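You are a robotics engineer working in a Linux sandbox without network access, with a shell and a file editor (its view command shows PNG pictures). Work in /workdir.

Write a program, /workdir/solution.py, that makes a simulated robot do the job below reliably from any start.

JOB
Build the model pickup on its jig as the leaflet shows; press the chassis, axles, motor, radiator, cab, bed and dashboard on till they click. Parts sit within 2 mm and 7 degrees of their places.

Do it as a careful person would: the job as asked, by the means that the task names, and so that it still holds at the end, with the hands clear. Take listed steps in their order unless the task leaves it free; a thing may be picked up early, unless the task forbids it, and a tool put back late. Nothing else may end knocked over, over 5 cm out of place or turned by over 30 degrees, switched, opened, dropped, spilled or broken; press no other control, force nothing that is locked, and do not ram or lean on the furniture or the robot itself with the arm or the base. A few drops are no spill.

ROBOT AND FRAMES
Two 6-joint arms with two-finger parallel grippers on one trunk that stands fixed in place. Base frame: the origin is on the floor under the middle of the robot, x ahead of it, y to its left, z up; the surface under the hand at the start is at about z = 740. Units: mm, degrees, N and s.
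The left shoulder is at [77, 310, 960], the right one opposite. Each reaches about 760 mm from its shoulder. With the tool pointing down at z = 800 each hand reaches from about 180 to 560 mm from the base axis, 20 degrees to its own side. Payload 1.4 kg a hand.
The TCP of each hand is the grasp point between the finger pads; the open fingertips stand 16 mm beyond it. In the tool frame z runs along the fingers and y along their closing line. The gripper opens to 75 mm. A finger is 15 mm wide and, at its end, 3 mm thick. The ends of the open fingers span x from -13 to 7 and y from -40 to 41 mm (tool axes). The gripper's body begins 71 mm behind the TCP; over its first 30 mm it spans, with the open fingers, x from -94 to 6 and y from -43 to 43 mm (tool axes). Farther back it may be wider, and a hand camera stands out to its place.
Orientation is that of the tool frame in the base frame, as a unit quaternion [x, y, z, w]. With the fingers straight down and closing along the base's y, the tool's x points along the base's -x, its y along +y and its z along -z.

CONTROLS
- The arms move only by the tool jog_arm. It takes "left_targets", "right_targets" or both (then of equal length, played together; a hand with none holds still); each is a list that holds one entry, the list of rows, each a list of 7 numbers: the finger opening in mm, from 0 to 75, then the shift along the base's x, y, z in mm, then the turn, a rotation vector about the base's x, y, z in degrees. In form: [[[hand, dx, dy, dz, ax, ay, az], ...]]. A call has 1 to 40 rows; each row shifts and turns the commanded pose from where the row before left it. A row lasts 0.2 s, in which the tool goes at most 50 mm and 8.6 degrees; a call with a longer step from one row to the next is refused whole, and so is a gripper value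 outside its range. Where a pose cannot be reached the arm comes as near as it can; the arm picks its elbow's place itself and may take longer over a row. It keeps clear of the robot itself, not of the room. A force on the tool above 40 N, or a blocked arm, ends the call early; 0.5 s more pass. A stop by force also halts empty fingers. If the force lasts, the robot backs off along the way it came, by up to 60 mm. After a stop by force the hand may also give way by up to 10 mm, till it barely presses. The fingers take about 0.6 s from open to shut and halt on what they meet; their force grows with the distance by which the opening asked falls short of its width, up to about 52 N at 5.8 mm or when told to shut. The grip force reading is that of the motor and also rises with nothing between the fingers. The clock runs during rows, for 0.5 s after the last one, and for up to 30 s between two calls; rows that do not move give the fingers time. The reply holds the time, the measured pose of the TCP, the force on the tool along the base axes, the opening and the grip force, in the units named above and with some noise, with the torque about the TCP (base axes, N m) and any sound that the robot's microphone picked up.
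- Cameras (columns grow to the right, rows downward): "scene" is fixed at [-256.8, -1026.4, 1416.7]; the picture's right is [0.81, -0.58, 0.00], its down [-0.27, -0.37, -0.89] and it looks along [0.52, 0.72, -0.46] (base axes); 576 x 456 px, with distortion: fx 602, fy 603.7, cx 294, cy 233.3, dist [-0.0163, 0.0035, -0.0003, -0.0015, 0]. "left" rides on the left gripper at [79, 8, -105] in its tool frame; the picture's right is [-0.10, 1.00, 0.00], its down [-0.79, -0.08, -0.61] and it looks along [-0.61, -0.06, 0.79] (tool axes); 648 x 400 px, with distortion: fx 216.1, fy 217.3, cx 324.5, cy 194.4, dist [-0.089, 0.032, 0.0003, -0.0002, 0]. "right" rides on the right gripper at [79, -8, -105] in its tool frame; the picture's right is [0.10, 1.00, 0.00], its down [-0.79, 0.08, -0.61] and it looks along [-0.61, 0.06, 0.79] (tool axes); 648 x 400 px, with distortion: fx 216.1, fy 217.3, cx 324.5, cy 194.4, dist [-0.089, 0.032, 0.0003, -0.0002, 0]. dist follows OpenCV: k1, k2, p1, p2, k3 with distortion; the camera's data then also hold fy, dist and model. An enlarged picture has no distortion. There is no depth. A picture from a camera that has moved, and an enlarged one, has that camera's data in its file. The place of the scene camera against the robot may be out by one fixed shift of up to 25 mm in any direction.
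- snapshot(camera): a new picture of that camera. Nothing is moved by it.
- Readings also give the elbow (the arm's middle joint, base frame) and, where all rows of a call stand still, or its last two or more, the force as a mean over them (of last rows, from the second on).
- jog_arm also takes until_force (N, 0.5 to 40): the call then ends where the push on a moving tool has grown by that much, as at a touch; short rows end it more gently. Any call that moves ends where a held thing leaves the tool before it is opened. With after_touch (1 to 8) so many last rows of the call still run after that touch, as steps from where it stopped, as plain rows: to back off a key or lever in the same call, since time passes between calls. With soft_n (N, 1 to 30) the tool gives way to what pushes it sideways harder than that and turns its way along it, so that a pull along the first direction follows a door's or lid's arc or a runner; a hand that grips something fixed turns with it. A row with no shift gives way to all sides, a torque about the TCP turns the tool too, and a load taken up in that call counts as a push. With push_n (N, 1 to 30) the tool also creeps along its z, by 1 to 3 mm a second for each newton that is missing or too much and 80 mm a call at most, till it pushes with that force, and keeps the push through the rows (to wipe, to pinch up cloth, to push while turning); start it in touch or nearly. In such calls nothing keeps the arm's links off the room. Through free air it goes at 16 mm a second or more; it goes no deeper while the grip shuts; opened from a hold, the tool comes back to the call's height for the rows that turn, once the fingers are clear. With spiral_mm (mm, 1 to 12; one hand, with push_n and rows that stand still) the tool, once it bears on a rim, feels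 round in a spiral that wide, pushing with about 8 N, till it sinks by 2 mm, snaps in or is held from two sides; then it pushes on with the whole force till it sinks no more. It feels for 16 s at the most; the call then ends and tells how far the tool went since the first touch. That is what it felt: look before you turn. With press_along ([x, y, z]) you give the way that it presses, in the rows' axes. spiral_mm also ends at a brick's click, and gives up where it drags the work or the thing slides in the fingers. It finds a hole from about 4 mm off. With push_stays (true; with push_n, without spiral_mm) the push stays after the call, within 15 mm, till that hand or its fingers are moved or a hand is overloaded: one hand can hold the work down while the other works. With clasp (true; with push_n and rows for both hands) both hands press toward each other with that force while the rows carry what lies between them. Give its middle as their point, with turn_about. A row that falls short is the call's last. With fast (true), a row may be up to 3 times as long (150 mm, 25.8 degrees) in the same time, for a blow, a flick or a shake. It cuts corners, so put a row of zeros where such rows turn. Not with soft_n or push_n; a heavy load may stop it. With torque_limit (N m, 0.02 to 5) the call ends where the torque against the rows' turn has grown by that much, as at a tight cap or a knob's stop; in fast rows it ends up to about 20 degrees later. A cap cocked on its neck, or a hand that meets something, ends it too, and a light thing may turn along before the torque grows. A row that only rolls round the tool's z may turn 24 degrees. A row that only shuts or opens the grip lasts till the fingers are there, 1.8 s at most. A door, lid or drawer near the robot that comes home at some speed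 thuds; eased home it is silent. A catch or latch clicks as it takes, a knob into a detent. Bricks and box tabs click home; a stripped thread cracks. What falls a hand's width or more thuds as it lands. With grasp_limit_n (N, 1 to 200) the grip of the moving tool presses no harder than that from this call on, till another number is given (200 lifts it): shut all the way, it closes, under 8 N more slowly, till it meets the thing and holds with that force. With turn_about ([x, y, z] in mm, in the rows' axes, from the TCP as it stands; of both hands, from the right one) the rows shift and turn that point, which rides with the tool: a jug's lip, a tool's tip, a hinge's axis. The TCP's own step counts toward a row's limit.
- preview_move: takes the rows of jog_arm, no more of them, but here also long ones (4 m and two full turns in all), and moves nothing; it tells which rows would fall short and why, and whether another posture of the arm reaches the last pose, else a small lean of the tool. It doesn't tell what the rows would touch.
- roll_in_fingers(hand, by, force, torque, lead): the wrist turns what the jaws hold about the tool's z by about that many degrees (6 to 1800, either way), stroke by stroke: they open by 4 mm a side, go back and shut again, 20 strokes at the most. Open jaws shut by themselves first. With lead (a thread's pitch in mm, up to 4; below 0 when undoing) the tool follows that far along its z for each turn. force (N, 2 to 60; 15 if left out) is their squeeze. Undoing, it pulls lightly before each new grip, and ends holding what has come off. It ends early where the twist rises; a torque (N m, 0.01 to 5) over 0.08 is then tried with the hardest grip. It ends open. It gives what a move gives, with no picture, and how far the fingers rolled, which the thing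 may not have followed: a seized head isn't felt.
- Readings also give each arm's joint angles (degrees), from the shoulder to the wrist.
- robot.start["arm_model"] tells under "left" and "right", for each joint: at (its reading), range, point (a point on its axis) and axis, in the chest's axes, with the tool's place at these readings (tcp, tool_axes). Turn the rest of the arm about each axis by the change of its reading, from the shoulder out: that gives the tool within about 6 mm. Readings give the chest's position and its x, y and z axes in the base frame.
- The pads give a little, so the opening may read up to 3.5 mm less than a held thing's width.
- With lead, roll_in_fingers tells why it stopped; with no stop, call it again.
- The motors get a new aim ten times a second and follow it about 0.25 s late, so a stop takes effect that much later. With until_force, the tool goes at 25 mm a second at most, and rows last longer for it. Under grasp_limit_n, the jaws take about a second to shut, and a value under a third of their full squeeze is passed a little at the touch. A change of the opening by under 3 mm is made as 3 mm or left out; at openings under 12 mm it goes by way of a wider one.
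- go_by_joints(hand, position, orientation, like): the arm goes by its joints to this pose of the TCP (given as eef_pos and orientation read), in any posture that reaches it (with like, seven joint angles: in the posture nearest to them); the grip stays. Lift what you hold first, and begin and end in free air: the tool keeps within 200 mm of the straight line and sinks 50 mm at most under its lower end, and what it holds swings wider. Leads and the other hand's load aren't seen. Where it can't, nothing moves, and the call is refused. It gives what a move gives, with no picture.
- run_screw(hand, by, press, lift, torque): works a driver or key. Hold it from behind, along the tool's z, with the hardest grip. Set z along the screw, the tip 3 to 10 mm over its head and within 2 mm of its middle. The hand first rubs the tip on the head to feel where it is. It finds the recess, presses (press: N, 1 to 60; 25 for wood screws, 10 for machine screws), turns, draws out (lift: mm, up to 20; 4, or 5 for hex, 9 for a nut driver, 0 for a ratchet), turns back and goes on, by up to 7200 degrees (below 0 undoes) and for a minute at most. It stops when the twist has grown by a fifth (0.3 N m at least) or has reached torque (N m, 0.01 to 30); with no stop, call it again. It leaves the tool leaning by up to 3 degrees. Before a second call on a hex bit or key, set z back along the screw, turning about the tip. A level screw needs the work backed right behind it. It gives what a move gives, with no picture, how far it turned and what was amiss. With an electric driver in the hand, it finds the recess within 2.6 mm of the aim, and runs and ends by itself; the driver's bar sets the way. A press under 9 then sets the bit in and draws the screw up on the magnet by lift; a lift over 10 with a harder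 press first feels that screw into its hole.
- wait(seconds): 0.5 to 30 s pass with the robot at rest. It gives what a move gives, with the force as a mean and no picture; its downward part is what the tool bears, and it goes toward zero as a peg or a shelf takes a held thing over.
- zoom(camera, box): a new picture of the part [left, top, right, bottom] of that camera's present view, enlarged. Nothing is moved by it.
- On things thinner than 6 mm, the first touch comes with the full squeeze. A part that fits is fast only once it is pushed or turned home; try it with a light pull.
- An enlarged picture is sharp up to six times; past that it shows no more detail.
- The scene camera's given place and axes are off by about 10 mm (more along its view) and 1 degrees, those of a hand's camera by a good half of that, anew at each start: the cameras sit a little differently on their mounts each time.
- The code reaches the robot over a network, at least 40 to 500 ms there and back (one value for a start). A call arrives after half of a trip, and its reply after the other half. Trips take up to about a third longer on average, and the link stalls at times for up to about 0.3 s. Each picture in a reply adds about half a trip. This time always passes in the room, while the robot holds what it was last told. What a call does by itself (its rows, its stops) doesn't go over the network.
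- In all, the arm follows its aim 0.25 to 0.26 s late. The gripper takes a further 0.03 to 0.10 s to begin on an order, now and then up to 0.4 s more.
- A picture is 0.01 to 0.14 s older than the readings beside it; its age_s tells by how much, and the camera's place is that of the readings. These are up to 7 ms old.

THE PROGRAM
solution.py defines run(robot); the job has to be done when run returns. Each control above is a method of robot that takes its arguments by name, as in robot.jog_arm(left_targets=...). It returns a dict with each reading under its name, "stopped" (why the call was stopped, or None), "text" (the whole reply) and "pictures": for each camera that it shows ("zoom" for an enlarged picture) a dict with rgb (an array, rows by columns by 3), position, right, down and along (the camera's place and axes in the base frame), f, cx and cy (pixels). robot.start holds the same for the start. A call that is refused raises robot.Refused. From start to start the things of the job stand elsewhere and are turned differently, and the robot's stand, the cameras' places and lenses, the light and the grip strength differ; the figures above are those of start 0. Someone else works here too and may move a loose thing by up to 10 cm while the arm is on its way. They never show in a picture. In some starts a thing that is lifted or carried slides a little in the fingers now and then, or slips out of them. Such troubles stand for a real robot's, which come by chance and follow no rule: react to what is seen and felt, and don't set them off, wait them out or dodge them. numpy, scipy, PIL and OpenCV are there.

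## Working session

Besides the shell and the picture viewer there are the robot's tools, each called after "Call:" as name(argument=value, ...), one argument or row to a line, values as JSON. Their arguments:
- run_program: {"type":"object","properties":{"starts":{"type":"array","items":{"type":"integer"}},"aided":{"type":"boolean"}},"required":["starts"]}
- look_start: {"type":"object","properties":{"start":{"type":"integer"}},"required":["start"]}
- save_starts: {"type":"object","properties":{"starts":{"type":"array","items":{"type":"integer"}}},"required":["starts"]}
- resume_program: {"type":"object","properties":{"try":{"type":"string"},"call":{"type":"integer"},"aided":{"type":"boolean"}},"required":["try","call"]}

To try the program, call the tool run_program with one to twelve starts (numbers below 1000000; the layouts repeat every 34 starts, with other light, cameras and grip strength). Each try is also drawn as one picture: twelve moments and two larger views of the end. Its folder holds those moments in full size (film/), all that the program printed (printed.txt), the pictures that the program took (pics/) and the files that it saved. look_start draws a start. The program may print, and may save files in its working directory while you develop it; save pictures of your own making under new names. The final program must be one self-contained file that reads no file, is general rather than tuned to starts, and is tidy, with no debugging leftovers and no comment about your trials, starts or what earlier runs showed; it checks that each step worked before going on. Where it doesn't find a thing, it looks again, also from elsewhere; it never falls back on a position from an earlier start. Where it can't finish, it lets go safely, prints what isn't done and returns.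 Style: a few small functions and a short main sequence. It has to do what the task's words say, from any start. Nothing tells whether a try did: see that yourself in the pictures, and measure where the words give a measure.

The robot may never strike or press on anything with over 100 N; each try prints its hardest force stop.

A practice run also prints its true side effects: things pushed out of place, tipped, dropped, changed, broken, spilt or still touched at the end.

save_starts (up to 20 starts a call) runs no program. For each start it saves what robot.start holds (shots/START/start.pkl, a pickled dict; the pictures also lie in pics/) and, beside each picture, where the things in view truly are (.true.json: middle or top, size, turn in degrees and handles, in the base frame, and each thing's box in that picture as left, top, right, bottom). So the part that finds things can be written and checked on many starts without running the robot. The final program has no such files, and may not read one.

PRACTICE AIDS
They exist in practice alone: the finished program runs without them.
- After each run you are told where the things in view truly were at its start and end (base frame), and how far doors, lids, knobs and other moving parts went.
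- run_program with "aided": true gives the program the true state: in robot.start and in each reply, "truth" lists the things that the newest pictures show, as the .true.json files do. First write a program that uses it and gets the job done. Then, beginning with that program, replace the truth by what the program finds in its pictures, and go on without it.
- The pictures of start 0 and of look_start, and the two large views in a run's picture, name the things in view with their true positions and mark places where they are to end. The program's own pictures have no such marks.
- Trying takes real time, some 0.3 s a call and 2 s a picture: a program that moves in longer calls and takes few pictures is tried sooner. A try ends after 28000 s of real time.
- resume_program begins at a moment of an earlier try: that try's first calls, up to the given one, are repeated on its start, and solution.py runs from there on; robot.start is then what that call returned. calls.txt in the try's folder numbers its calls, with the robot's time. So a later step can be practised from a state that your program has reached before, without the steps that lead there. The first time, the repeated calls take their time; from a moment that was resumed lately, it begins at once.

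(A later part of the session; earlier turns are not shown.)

Call:
run_program(
  starts=[0],
)

```text
start 0: the program ran to its end; ended at 286 s after 232 calls; force stops 0; side effects: none; picture: runs/010_start0/film.png
truly, at the start (base frame, mm): chrome truck bumper middle [252.0, 267.0, 754.0], turned 123.0 degrees; whitewall wheel middle [384.0, 211.0, 773.0], turned -90.0 degrees; whitewall wheel middle [430.0, 211.0, 773.0], turned -90.0 degrees; chrome truck bumper middle [351.0, 58.0, 754.0], turned -95.0 degrees; whitewall wheel middle [476.0, 211.0, 773.0], turned -90.0 degrees; whitewall wheel middle [522.0, 211.0, 773.0], turned -90.0 degrees; tan bucket seat middle [250.0, -171.0, 763.0], turned 83.0 degrees; tan bucket seat middle [225.0, -242.0, 761.0], turned 5.0 degrees; chrome windshield middle [392.0, -349.0, 761.0], turned -52.0 degrees; chrome roll bar middle [419.0, -437.0, 769.0], turned 158.0 degrees; white fuel tank middle [340.0, -468.0, 756.0], turned 118.0 degrees; black chassis middle [323.0, -90.0, 754.0], turned -90.0 degrees; gray axle middle [438.0, 101.0, 751.0], turned 175.0 degrees; gray axle middle [615.0, 180.0, 751.0], turned -95.0 degrees; yellow truck motor middle [272.0, 164.0, 765.0], turned -49.0 degrees; chrome radiator shell middle [248.0, -68.0, 753.0], turned -120.0 degrees
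truly, at the end (base frame, mm): chrome truck bumper middle [252.0, 267.0, 754.0], turned 123.0 degrees; whitewall wheel middle [384.0, 211.0, 773.0], turned -90.0 degrees; whitewall wheel middle [430.0, 211.0, 773.0], turned -90.0 degrees; chrome truck bumper middle [351.0, 58.0, 754.0], turned -95.0 degrees; whitewall wheel middle [476.0, 211.0, 773.0], turned -90.0 degrees; whitewall wheel middle [522.0, 211.0, 773.0], turned -90.0 degrees; tan bucket seat middle [250.0, -171.0, 763.0], turned 83.0 degrees; tan bucket seat middle [225.0, -242.0, 761.0], turned 5.0 degrees; chrome windshield middle [392.0, -349.0, 761.0], turned -52.0 degrees; chrome roll bar middle [419.0, -437.0, 769.0], turned 158.0 degrees; white fuel tank middle [340.0, -468.0, 756.0], turned 118.0 degrees; black chassis middle [323.0, -90.0, 754.0], turned -90.0 degrees; gray axle middle [438.0, 101.0, 751.0], turned 175.0 degrees; gray axle middle [615.0, 180.0, 751.0], turned -95.0 degrees; yellow truck motor middle [272.0, 164.0, 765.0], turned -49.0 degrees; chrome radiator shell middle [248.0, -68.0, 753.0], turned -121.0 degrees
{'right_eef_pos': [388.2, -220.2, 819.3], 'right_orientation': [-0.249, 0.969, 0.0, 0.0], 'right_ft_force': [1.4, 0.5, 0.7], 'right_mean force': [0.33, -0.04, 1.27], 'right_wrist_torque': [-0.01, 0.02, -0.03], 'right_finger_gap': 75.0, 'right_gripper_force': 0.1, 'right_joint angles': [15.4, 32.2, 0.0, 101.0, 46.8, 90.0, -13.4], 'right_elbow': [215.0, -257.0, 1183.1], "right joints allow a turn about the tool's z of": [140.0, -100.0]}
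```

```bash
cd /workdir && ls -la . src dev && wc -l src/*.py
```

```text
.:
total 267556
drwxr-xr-x  9 agent agent      4096 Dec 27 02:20 .
drwxr-xr-x 22 root  root       4096 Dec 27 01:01 ..
drwxr-xr-x  2 agent agent      4096 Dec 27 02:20 backup
-rw-r--r--  1 agent agent       240 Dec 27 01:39 build.py
-rw-r--r--  1 agent agent 268634632 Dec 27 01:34 close0.pkl
drwxr-xr-x  3 agent agent      4096 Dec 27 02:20 dev
-rw-r--r--  1 agent agent     43986 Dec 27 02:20 lib.py
-rw-r--r--  1 agent agent   1782752 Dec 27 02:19 m.png
-rw-r--r--  1 agent agent   3407810 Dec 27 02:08 m2.png
-rw-r--r--  1 agent agent       855 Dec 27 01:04 mont.py
drwxr-xr-x  2 agent agent      4096 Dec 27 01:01 pics
drwxr-xr-x 16 agent agent      4096 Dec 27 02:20 runs
drwxr-xr-x 22 agent agent      4096 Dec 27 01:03 shots
-rw-r--r--  1 agent agent     47510 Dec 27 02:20 solution.py
drwxr-xr-x  2 agent agent      4096 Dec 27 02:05 src
drwxr-xr-x  3 agent agent      4096 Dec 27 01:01 start0

dev:
total 144
drwxr-xr-x 3 agent agent 4096 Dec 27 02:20 .
drwxr-xr-x 9 agent agent 4096 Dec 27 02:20 ..
drwxr-xr-x 2 agent agent 4096 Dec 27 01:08 __pycache__
-rw-r--r-- 1 agent agent 4760 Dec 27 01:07 base.py
-rw-r--r-- 1 agent agent 1112 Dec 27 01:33 calclose.py
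-rw-r--r-- 1 agent agent 3417 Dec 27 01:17 calfit.py
-rw-r--r-- 1 agent agent 1352 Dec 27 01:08 cam.py
-rw-r--r-- 1 agent agent 2182 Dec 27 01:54 common.py
-rw-r--r-- 1 agent agent  827 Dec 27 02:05 fitall.py
-rw-r--r-- 1 agent agent 3668 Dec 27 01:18 grid.py
-rw-r--r-- 1 agent agent 6367 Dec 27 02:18 parts.txt
-rw-r--r-- 1 agent agent  278 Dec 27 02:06 pose_axle.pkl
-rw-r--r-- 1 agent agent  278 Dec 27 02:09 pose_bed.pkl
-rw-r--r-- 1 agent agent  278 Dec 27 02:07 pose_bumper.pkl
-rw-r--r-- 1 agent agent  278 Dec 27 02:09 pose_cab.pkl
-rw-r--r-- 1 agent agent  278 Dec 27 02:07 pose_chassis.pkl
-rw-r--r-- 1 agent agent  278 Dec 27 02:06 pose_dashboard.pkl
-rw-r--r-- 1 agent agent  278 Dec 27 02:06 pose_jig.pkl
-rw-r--r-- 1 agent agent  278 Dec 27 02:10 pose_motor.pkl
-rw-r--r-- 1 agent agent  278 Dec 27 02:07 pose_rack.pkl
-rw-r--r-- 1 agent agent  278 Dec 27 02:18 pose_radiator.pkl
-rw-r--r-- 1 agent agent  278 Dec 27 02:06 pose_roll_bar.pkl
-rw-r--r-- 1 agent agent  278 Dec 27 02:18 pose_seat.pkl
-rw-r--r-- 1 agent agent  278 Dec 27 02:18 pose_tank.pkl
-rw-r--r-- 1 agent agent  278 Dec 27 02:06 pose_wheel.pkl
-rw-r--r-- 1 agent agent  278 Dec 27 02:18 pose_windshield.pkl
-rw-r--r-- 1 agent agent 2650 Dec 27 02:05 poses.pkl
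-rw-r--r-- 1 agent agent  993 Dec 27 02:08 sets.py
-rw-r--r-- 1 agent agent  254 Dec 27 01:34 show.py
-rw-r--r-- 1 agent agent 2572 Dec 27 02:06 tune.py
-rw-r--r-- 1 agent agent 3006 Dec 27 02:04 v.py
-rw-r--r-- 1 agent agent 1825 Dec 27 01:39 x1.py
-rw-r--r-- 1 agent agent 2705 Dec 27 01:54 x2.py
-rw-r--r-- 1 agent agent 1338 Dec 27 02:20 x3.py

src:
total 64
drwxr-xr-x 2 agent agent  4096 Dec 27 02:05 .
drwxr-xr-x 9 agent agent  4096 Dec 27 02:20 ..
-rw-r--r-- 1 agent agent  5195 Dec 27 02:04 01_geometry.py
-rw-r--r-- 1 agent agent  7831 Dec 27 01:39 02_views.py
-rw-r--r-- 1 agent agent  9030 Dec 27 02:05 03_shapes.py
-rw-r--r-- 1 agent agent  5627 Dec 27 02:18 04_parts.py
-rw-r--r-- 1 agent agent 10272 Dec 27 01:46 05_arm.py
-rw-r--r-- 1 agent agent  6031 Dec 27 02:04 06_fitting.py
  125 src/01_geometry.py
  149 src/02_views.py
  174 src/03_shapes.py
   99 src/04_parts.py
  200 src/05_arm.py
  104 src/06_fitting.py
  851 total
```

```bash
cd /workdir && cat src/01_geometry.py src/02_views.py src/03_shapes.py
```

```text
"""Builds the model pickup on its jig.

The world frame is that of the cutting mat: the origin lies in the middle of its near edge, x points
away from the robot, y to the left, z up from its top. The mat's grid tells where a hand's camera
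truly is, and shape models of the parts, fitted to the edges in the pictures, tell where the parts are.
Lengths are in mm, angles in degrees.
"""
import itertools
from dataclasses import dataclass, field
from functools import cached_property, lru_cache

import cv2
import numpy as np
from scipy.spatial import ConvexHull
from scipy.spatial.transform import Rotation

cv2.setNumThreads(1)
norm = np.linalg.norm
X, Y, Z = np.eye(3)


# ---------------------------------------------------------------- poses

def turn(vector):
    """Rotation matrix of a rotation vector."""
    return Rotation.from_rotvec(np.radians(np.array(vector, float))).as_matrix()


def turn_of(matrix):
    """Rotation vector of a rotation matrix or of a pose."""
    return np.degrees(Rotation.from_matrix(matrix[..., :3, :3]).as_rotvec())


def pose(place=(0, 0, 0), rotation=np.eye(3)):
    place, rotation = np.asarray(place, float), np.asarray(rotation)
    out = np.zeros(np.broadcast_shapes(place.shape[:-1], rotation.shape[:-2]) + (4, 4))
    out[..., :3, :3], out[..., :3, 3], out[..., 3, 3] = rotation, place, 1
    return out


def spin(axis, angle, place=(0, 0, 0)):
    """Pose at a place, turned about the x, y or z axis (0, 1, 2); takes arrays of angles."""
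    angle = np.radians(angle)
    out = np.zeros(np.shape(angle) + (3, 3))
    i, j = (axis + 1) % 3, (axis + 2) % 3
    out[..., axis, axis] = 1
    out[..., i, i] = out[..., j, j] = np.cos(angle)
    out[..., j, i], out[..., i, j] = np.sin(angle), -np.sin(angle)
    return pose(place, out)


def inv(frame):
    back = np.swapaxes(frame[..., :3, :3], -1, -2)
    return pose(-(back @ frame[..., :3, 3:])[..., 0], back)


def apply(frame, points):
    return np.asarray(points, float) @ np.swapaxes(frame[..., :3, :3], -1, -2) + (
        frame[..., None, :3, 3] if frame.ndim > 2 else frame[:3, 3])


def moved(frame, step):
    """The pose shifted by step[:3] and turned about its own origin by step[3:], in the outer axes."""
    step = np.asarray(step, float)
    rotation = frame[..., :3, :3] if step.shape[-1] == 3 else turn(step[..., 3:]) @ frame[..., :3, :3]
    return pose(frame[..., :3, 3] + step[..., :3], rotation)


def step_to(start, goal):
    """The step that moves one pose to another."""
    rotation = goal[..., :3, :3] @ np.swapaxes(start[..., :3, :3], -1, -2)
    return np.concatenate([goal[..., :3, 3] - start[..., :3, 3], turn_of(rotation)], -1)


def unit(vector):
    return vector / np.maximum(norm(vector, axis=-1, keepdims=True), 1e-9)


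def tool_down(place, yaw=0, lean=0, sideways=0):
    """Tool pose with the fingers down; a positive lean swings them ahead, away from the camera."""
    return spin(2, yaw, place) @ spin(1, -np.asarray(lean)) @ spin(0, sideways) @ spin(1, 180)


# ---------------------------------------------------------------- arm kinematics (side: 1 right, -1 left)

JOINT_LOW = np.array([-148, -88, 2, -88, 2, -118.0])
JOINT_HIGH = np.array([173, 118, 175, 88, 178, 118.0])
TCP_FROM_WRIST = np.array([44.2, 0, 166.2])


def shoulder(side):
    return np.array([60, -300 * side, 960.1])


def links(side, q):
    """Frames of the six joints and of the tool in the robot's base frame."""
    q = np.moveaxis(np.asarray(q, float), -1, 0)
    steps = [spin(2, side * q[0], shoulder(side)), spin(1, q[1], (20, 0, 0)), spin(1, q[2], (0, 0, 264)),
             spin(1, q[3], (-60, 0, 245)), spin(0, side * (q[4] - 90), (0, 0, 74)), spin(2, side * q[5]),
             pose(TCP_FROM_WRIST)]
    return list(itertools.accumulate(steps, np.matmul))


def joints_for(side, tool):
    """Joint angles for tool poses in the base frame; beyond its reach the elbow is at its stop."""
    wrist = tool[..., :3, 3] - tool[..., :3, :3] @ TCP_FROM_WRIST - shoulder(side)
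    heading = np.arctan2(wrist[..., 1], wrist[..., 0])
    local = spin(2, -np.degrees(heading)) @ tool
    x, z = local[..., :3, 0], local[..., :3, 2]
    pitch = np.arctan2(z[..., 0], z[..., 2]) % (2 * np.pi)
    out = np.hypot(wrist[..., 0], wrist[..., 1]) - 20 - 74 * np.sin(pitch)
    up = wrist[..., 2] - 74 * np.cos(pitch)
    upper, fore, crank = 264.0, np.hypot(60, 245), np.arctan2(60, 245)
    cosine = (out ** 2 + up ** 2 - upper ** 2 - fore ** 2) / (2 * upper * fore)
    bend = np.where(cosine < 1, np.arccos(np.clip(cosine, -1, 1)), -crank)
    lift = np.arctan2(out, up) - np.arctan2(fore * np.sin(bend), upper + fore * np.cos(bend))
    level = np.stack([np.cos(pitch), 0 * pitch, -np.sin(pitch)], -1)
    roll = np.arctan2((x * np.cross(z, level)).sum(-1), (x * level).sum(-1))
    return np.degrees(np.stack([side * heading, lift, bend + crank, pitch - lift - bend - crank,
                                np.pi / 2 - side * np.arcsin(np.clip(z[..., 1], -1, 1)), side * roll], -1))


def joint_margin(q):
    """How far the joints are from their stops and the arm from being stretched out."""
    return np.minimum(np.minimum(q - JOINT_LOW, JOINT_HIGH - q).min(-1), q[..., 2] - 22)


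# ---------------------------------------------------------------- pictures and the mat's grid

MAT_DEPTH, MAT_HALF_WIDTH, MAT_THICKNESS, MAT_HEIGHT, GRID = 540, 360, 6, 746, 20


class View:
    """A picture with its lens and the camera's pose in the world."""

    def __init__(self, picture, camera):
        self.rgb, self.camera = picture["rgb"], camera
        self.focal = np.array([picture["f"], picture.get("fy", picture["f"])])
        self.centre = np.array([picture["cx"], picture["cy"]])
        self.dist = np.array(picture.get("dist", np.zeros(5)), float)
        self.size = np.array(self.rgb.shape[1::-1])

    def pixels(self, points):
        """Where world points lie in the picture."""
        local = (points - self.camera[:3, 3]) @ self.camera[:3, :3]
        flat = local[..., :2] / np.maximum(local[..., 2:], 1e-3)
        if self.dist.any():
            k1, k2, p1, p2, k3 = self.dist
            x, y = flat[..., 0], flat[..., 1]
            r = np.minimum(x * x + y * y, 6)
            flat = flat * (1 + r * (k1 + r * (k2 + r * k3)))[..., None] + np.stack(
                [2 * p1 * x * y + p2 * (r + 2 * x * x), p1 * (r + 2 * y * y) + 2 * p2 * x * y], -1)
        return flat * self.focal + self.centre

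    def rays(self, pixels):
        """Directions of pixels in the camera's axes."""
        lens = np.array([[self.focal[0], 0, self.centre[0]], [0, self.focal[1], self.centre[1]], [0, 0, 1]])
        flat = cv2.undistortPointsIter(np.array(pixels, float).reshape(-1, 1, 2), lens, self.dist, None, None,
                                       (cv2.TERM_CRITERIA_COUNT, 12, 0))[:, 0]
        return np.c_[flat, np.ones(len(flat))]

    def inside(self, pixels, border=1):
        return ((pixels >= border) & (pixels <= self.size - 1 - border)).all(-1)


def sample(image, pixels):
    """The image's values at pixels given as an array of rows by columns by 2."""
    return cv2.remap(image, pixels.astype(np.float32), None, cv2.INTER_LINEAR, borderMode=cv2.BORDER_REPLICATE)


def is_purple(rgb):
    red, green, blue = np.moveaxis(cv2.GaussianBlur(rgb.astype(np.float32), (0, 0), 1.0) + 4, -1, 0)
    return (blue > 1.2 * green) & (red > 0.93 * green) & (blue > 1.03 * red)


def grid_points(rgb):
    """Points on the thin bright lines of the mat, strongest first, and the lines' directions."""
    grey = np.log(cv2.GaussianBlur(rgb.astype(np.float32) @ np.float32([0.35, 0.5, 0.15]), (0, 0), 1.1) + 10)
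    gx, gy = cv2.Sobel(grey, -1, 1, 0, ksize=1) / 2, cv2.Sobel(grey, -1, 0, 1, ksize=1) / 2
    xx, yy = cv2.Sobel(grey, -1, 2, 0, ksize=1), cv2.Sobel(grey, -1, 0, 2, ksize=1)
    xy = cv2.Sobel(gx, -1, 0, 1, ksize=1) / 2
    ridge = np.maximum(np.hypot((xx - yy) / 2, xy) - (xx + yy) / 2, 0)
    on_mat = cv2.erode(is_purple(rgb).astype(np.uint8), np.ones((5, 5), np.uint8)) > 0
    y, x = np.nonzero(on_mat & (ridge > 0.004))
    angle = np.arctan2(*(cv2.GaussianBlur(-m * ridge, (0, 0), 1.5)[y, x] for m in (2 * xy, xx - yy))) / 2
    across = np.c_[np.cos(angle), np.sin(angle)]
    offset = across * ((gx[y, x] * across[:, 0] + gy[y, x] * across[:, 1]) / ridge[y, x])[:, None]
    keep = np.flatnonzero(abs(offset).max(1, initial=0) < 0.55)
    keep = keep[np.argsort(-ridge[y, x][keep])[:4000]]
    return (np.c_[x, y] + offset)[keep], across[keep, ::-1] * [-1, 1]


def on_mat_plane(camera, rays):
    ways = rays @ camera[:3, :3].T
    depth = -camera[2, 3] / np.minimum(ways[:, 2], -1e-3)
    return camera[:3, 3] + ways * depth[:, None], ways, depth


def lines_of_patch(points, axis, middle):
    """For a small patch of roughly placed grid points: the line of each, and whether it lies on it."""
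    warps = np.outer(np.exp(1j * np.radians(np.arange(-8, 9, 2))), np.arange(0.86, 1.15, 0.035)).ravel()
    warped = ((points[:, :2] - middle[:2]) @ [1, 1j])[:, None] * warps
    cells = np.zeros(len(points))
    for k, values in enumerate((warped.real, warped.imag)):
        values = values[axis == k] / GRID
        phases = np.exp(2j * np.pi * values).mean(0)
        best = abs(phases).argmax()
        cells[axis == k] = values[:, best] - np.angle(phases[best]) / (2 * np.pi) + np.round(middle[k] / GRID)
    return np.round(cells) * GRID, abs(cells - np.round(cells)) < 0.15


def grow_grid_fit(view, rays, axis, lines, used, doubt):
    """Fits the camera's pose to a patch of the grid, then to ever more of it."""
    camera, rows = view.camera, np.arange(len(rays))
    prior = 30 * np.diag(1 / np.r_[30, 30, doubt[0], [doubt[1]] * 3] ** 2)
    width, spread = 2.0, None
    for round_ in range(14):
        points, ways, depth = on_mat_plane(camera, rays)
        slope = np.eye(3)[axis]
        slope[:, 2] = -ways[rows, axis] / ways[:, 2]
        jacobian = np.c_[slope, np.radians(np.cross(points - camera[:3, 3], slope))]
        noise = 0.5 * depth / view.focal[0] * norm(slope, axis=1)
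        if round_ > 1:
            lines = np.round(points[rows, axis] / GRID) * GRID
            unsure = 6 * np.sqrt(((jacobian @ spread) * jacobian).sum(1))
            used, width = unsure < 3, np.hypot(unsure, 1.5 * noise)
        error = points[rows, axis] - lines
        weight = used / (noise * (1 + (error / width) ** 2)) ** 2
        spread = np.linalg.inv(jacobian.T @ (jacobian * weight[:, None]) + prior)
        camera = moved(camera, -spread @ (jacobian.T @ (weight * error) + prior @ step_to(view.camera, camera)))
    return np.mean(abs(error) < np.minimum(2 * noise + 0.3, 2)), camera, 9 * spread


def camera_from_grid(view, doubt):
    """The camera's pose (up to whole cells) and its covariance, or None if too little grid shows."""
    pixels, along = grid_points(view.rgb)
    if len(pixels) < 200:
        return None
    rays = view.rays(pixels)
    points, ways, depth = on_mat_plane(view.camera, rays)
    run = abs(on_mat_plane(view.camera, view.rays(pixels + along))[0] - points)[:, :2]
    keep = (run.min(1) < 0.4 * run.max(1)) & (depth < 600) & (unit(ways)[:, 2] < -0.3)
    rays, points, axis = rays[keep], points[keep], run[keep].argmin(1)
    if len(rays) < 150:
        return None
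    near = norm(points - view.camera[:3, 3], axis=1) ** -3
    best = (0.0, None, None)
    for middle in points[np.random.default_rng(0).choice(len(points), 8, p=near / near.sum())]:
        patch = norm(points - middle, axis=1) < 50
        if np.bincount(axis[patch], minlength=2).min() >= 30 and best[0] < 0.8:
            lines, used = np.zeros(len(rays)), patch.copy()
            lines[patch], used[patch] = lines_of_patch(points[patch], axis[patch], middle)
            best = max(best, grow_grid_fit(view, rays, axis, lines, used, doubt), key=lambda fit: fit[0])
    if best[0] < 0.6:
        return None
    camera = best[1]
    camera[:2, 3] -= np.round((camera[:2, 3] - view.camera[:2, 3]) / GRID) * GRID
    return camera, best[2]


def cells_off(view):
    """By how many mm (whole cells) the mat's outline lies off its place in this view, or None."""
    reach = 14
    xs = np.arange(-reach * GRID, MAT_DEPTH + reach * GRID, GRID) + GRID / 2
    ys = np.arange(-MAT_HALF_WIDTH - reach * GRID, MAT_HALF_WIDTH + reach * GRID, GRID) + GRID / 2
    pixels = view.pixels(np.stack(np.meshgrid(xs, ys, 0.0, indexing="ij"), -1)[:, :, 0])
    red, green, blue = np.moveaxis(sample(view.rgb, pixels).astype(float), -1, 0)
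    purple = sample(is_purple(view.rgb).astype(np.float32), pixels) > 0.5
    wood = (red > 1.15 * blue) & (green > 1.05 * blue) & (red > 60)
    votes = (view.inside(pixels) * (1.0 * purple - wood)).astype(np.float32)
    outline = np.ones((MAT_DEPTH // GRID, 2 * MAT_HALF_WIDTH // GRID), np.float32)
    score = cv2.matchTemplate(votes, outline, cv2.TM_CCORR)
    second, first = np.sort(score.ravel())[-2:]
    return (np.array(np.unravel_index(score.argmax(), score.shape)) - reach) * GRID if first - second > 2.5 else None


# ---------------------------------------------------------------- shapes made of convex pieces

class Solid:
    """A convex piece of one colour."""

    def __init__(self, corners, colour):
        corners = np.array(corners, float).reshape(-1, 3)
        self.hull, self.colour, self.corners = ConvexHull(corners), colour, corners
        self.planes = np.unique(self.hull.equations.round(4) + 0.0, axis=0)
        self.middle = (corners.min(0) + corners.max(0)) / 2
        self.half = np.ptp(corners, axis=0) / 2

    def depth(self, points):
        """How far points lie outside (below zero: inside)."""
        return (points @ self.planes[:, :3].T + self.planes[:, 3]).max(-1)

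    def edges(self, spacing):
        """Points along its edges, each with the length it stands for, its direction and its two faces' normals."""
        found = []
        for facet, neighbours in enumerate(self.hull.neighbors):
            for k, other in enumerate(neighbours):
                first, second = self.hull.equations[[facet, other], :3]
                if facet < other and first @ second < 0.9995:
                    start, end = self.corners[np.delete(self.hull.simplices[facet], k)]
                    length = norm(end - start)
                    count = int(length / spacing) + 1
                    along = unit(np.cross(first, second))
                    found += [np.r_[start + (end - start) * (i + 0.5) / count, length / count, along, first, second]
                              for i in range(count)]
        return np.array(found)

    def skin(self, spacing, rng):
        """Points spread evenly over its faces, with their normals."""
        a, b, c = np.moveaxis(self.corners[self.hull.simplices], 1, 0)
        areas = np.cumsum(norm(np.cross(b - a, c - a), axis=1) / 2)
        facet = np.searchsorted(areas, np.arange(rng.uniform() * spacing ** 2, areas[-1], spacing ** 2))
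        u, v = (np.outer(np.arange(len(facet)), [0.7548777, 0.5698403]) % 1).T[:, :, None]
        u, v = np.where(u + v > 1, 1 - u, u), np.where(u + v > 1, 1 - v, v)
        return np.c_[a[facet] + u * (b - a)[facet] + v * (c - a)[facet], self.hull.equations[facet, :3]]

    def blocks(self, points, rays):
        """Whether it lies on the rays that run from the points to points + rays."""
        height = points @ self.planes[:, :3].T + self.planes[:, 3] + 0.05
        rate = rays @ self.planes[:, :3].T
        crossing = -height / np.where(abs(rate) < 1e-9, 1e-9, rate)
        entering = rate <= -1e-9
        return np.where(entering, crossing, 0).max(1).clip(0) < np.where(entering, 1, crossing).min(1).clip(None, 1)


class Shape:
    """A rigid thing: points on its edges and on its skin, in its own frame."""

    def __init__(self, *groups):
        self.solids = [solid for group in groups for solid in group]
        self.corners = np.vstack([solid.corners for solid in self.solids])
        self.middles = np.array([solid.middle for solid in self.solids])
        self.halves = np.array([solid.half for solid in self.solids])
        self.middle = (self.corners.min(0) + self.corners.max(0)) / 2
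        self.radius = norm(self.corners - self.middle, axis=1).max()

    def depth(self, points, reach, solids=None):
        """How far points lie outside of it (or of some of its pieces), up to the reach."""
        depth = np.full(len(points), float(reach))
        for solid in self.solids if solids is None else solids:
            near = np.flatnonzero((abs(points - solid.middle) < solid.half + reach).all(1))
            depth[near] = np.minimum(depth[near], solid.depth(points[near]))
        return depth

    @cached_property
    def edges(self):
        """Edge points on the outside: place (3), length, direction (3), two normals (6), and whether it is a crease."""
        found = []
        for solid in self.solids:
            edges = solid.edges(1.5 if self.radius < 60 else 2.5)
            place, along, first, second = edges[:, :3], edges[:, 4:7], edges[:, 7:10], edges[:, 10:13]
            shown, seam = np.zeros((2, len(edges)), bool)
            alike = [other for other in self.solids if other is not solid and other.colour == solid.colour]
            for normal, onward in ((first, np.cross(along, first)), (second, np.cross(second, along))):
                bare = self.depth(place + 0.03 * normal - 0.1 * onward, 1) > 0
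                beyond = place + 0.3 * onward
                seam |= bare & (self.depth(beyond - 0.2 * normal, 1, alike) < 0) & (self.depth(beyond + 0.2 * normal, 1) > 0)
                shown |= bare
            found.append(np.c_[edges, (first * second).sum(1) < 0.75][shown & ~seam])
        return np.vstack(found)

    @cached_property
    def skin(self):
        """Points on the outside: place (3), normal (3), the area each stands for, and its colour."""
        rng, spacing = np.random.default_rng(0), 2.0 if self.radius < 60 else 3.0
        points = np.vstack([np.c_[skin, np.tile((spacing ** 2, solid.colour), (len(skin), 1))]
                            for solid in self.solids for skin in [solid.skin(spacing, rng)]])
        return points[self.depth(points[:, :3] + 0.03 * points[:, 3:6], 1) > 0]

    def hides(self, points, eye):
        """Which points it hides from an eye, all in its own frame."""
        rays = eye - points
        ways, hidden = unit(rays), np.zeros(len(points), bool)
        ahead = ways @ self.middles.T - (ways * points).sum(1)[:, None]
        apart = (self.middles ** 2).sum(1) - 2 * points @ self.middles.T + (points ** 2).sum(1)[:, None]
        near = apart - np.maximum(ahead, 0) ** 2 < (self.halves ** 2).sum(1)
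        for k in np.flatnonzero(near.any(0)):
            tried = np.flatnonzero(near[:, k] & ~hidden)
            hidden[tried] = self.solids[k].blocks(points[tried], rays[tried])
        return hidden

    def seen_edges(self, eye, every=1):
        """The creases and outlines that show from an eye in its own frame."""
        edges = self.edges[::every]
        rays = eye - edges[:, :3]
        first, second = (rays * edges[:, 7:10]).sum(1) > 0, (rays * edges[:, 10:13]).sum(1) > 0
        edges = edges[np.where(edges[:, 13] > 0, first | second, first != second)]
        return edges[~self.hides(edges[:, :3] + 0.03 * (edges[:, 7:10] + edges[:, 10:13]), eye)]

    def seen_skin(self, eye, every=1):
        skin = self.skin[::every]
        skin = skin[((eye - skin[:, :3]) * skin[:, 3:6]).sum(1) > 0]
        return skin[~self.hides(skin[:, :3], eye)]


BLACK, WHITE, CHROME, GREY, RED, YELLOW, TAN, WOOD, BLUE, GLASS = range(10)


def box(xs, ys, zs, colour):
    return [Solid(list(itertools.product(xs, ys, zs)), colour)]


def prism(outline, axis, ends, colour):
    """An outline in the plane of the other two axes, drawn out along an axis."""
    return [Solid([np.insert(np.array(outline, float), axis, end, 1) for end in ends], colour)]


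def rounded(xs, ys, radii):
    """Outline of a rectangle with round corners: one radius, or one for the low and one for the high x."""
    return [(x + r * sx * (np.cos(a) - 1), y + r * sy * (np.sin(a) - 1)) for x, sx, r in zip(xs, (-1, 1), np.ones(2) * radii)
            for y, sy in zip(ys, (-1, 1)) for a in np.radians([0, 30, 60, 90])]


def cushion(xs, ys, zs, radius, frame, colour):
    """A box with all edges rounded."""
    rings = [np.insert(rounded(np.add(xs, (cut, -cut)), np.add(ys, (cut, -cut)), radius - cut), 2, z + way * rise, 1)
             for z, way in zip(zs, (1, -1)) for cut, rise in radius * np.array([(0, 1), (0.13, 0.5), (0.5, 0.13), (1, 0)])]
    return [Solid(apply(frame, np.unique(np.vstack(rings).round(6), axis=0)), colour)]


def ring(middle, axis, radius, sides):
    across = unit(np.cross(axis, X if abs(axis[0]) < 0.9 else Y))
    angles = np.linspace(0, 2 * np.pi, sides, endpoint=False)[:, None]
    return middle + radius * (1 + 3.3 / sides ** 2) * (np.cos(angles) * across + np.sin(angles) * np.cross(axis, across))


def lathe(place, axis, profile, colour, sides=12):
    """A body of revolution; its profile lists (height, radius)."""
    return [Solid([ring(place + height * axis, axis, radius, sides) for height, radius in profile], colour)]


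def tube(path, radius, colour):
    path = np.array(path, float)
    ways = unit(np.diff(path, axis=0))
    rings = [ring(point, way, radius, 12) for point, way in zip(path, unit(np.r_[ways[:1], ways] + np.r_[ways, ways[-1:]]))]
    return [Solid(pair, colour) for pair in zip(rings, rings[1:])]


def arch(half_width, foot, top, bend):
    """Path of a hoop in the plane x = 0."""
    side = [(0, half_width, foot)] + [(0, half_width + bend * (np.cos(a) - 1), top + bend * (np.sin(a) - 1))
                                      for a in np.radians([0, 22.5, 45, 67.5, 90])]
    return np.r_[side, np.multiply(side, (1, -1, 1))[::-1]]


def pegs(height, colour, *places):
    """Tapered pegs; each place is (x, y, radius)."""
    return [solid for x, y, r in places for solid in lathe((x, y, height), Z, [(0, r), (4, r), (6, r - 0.9)], colour)]
```

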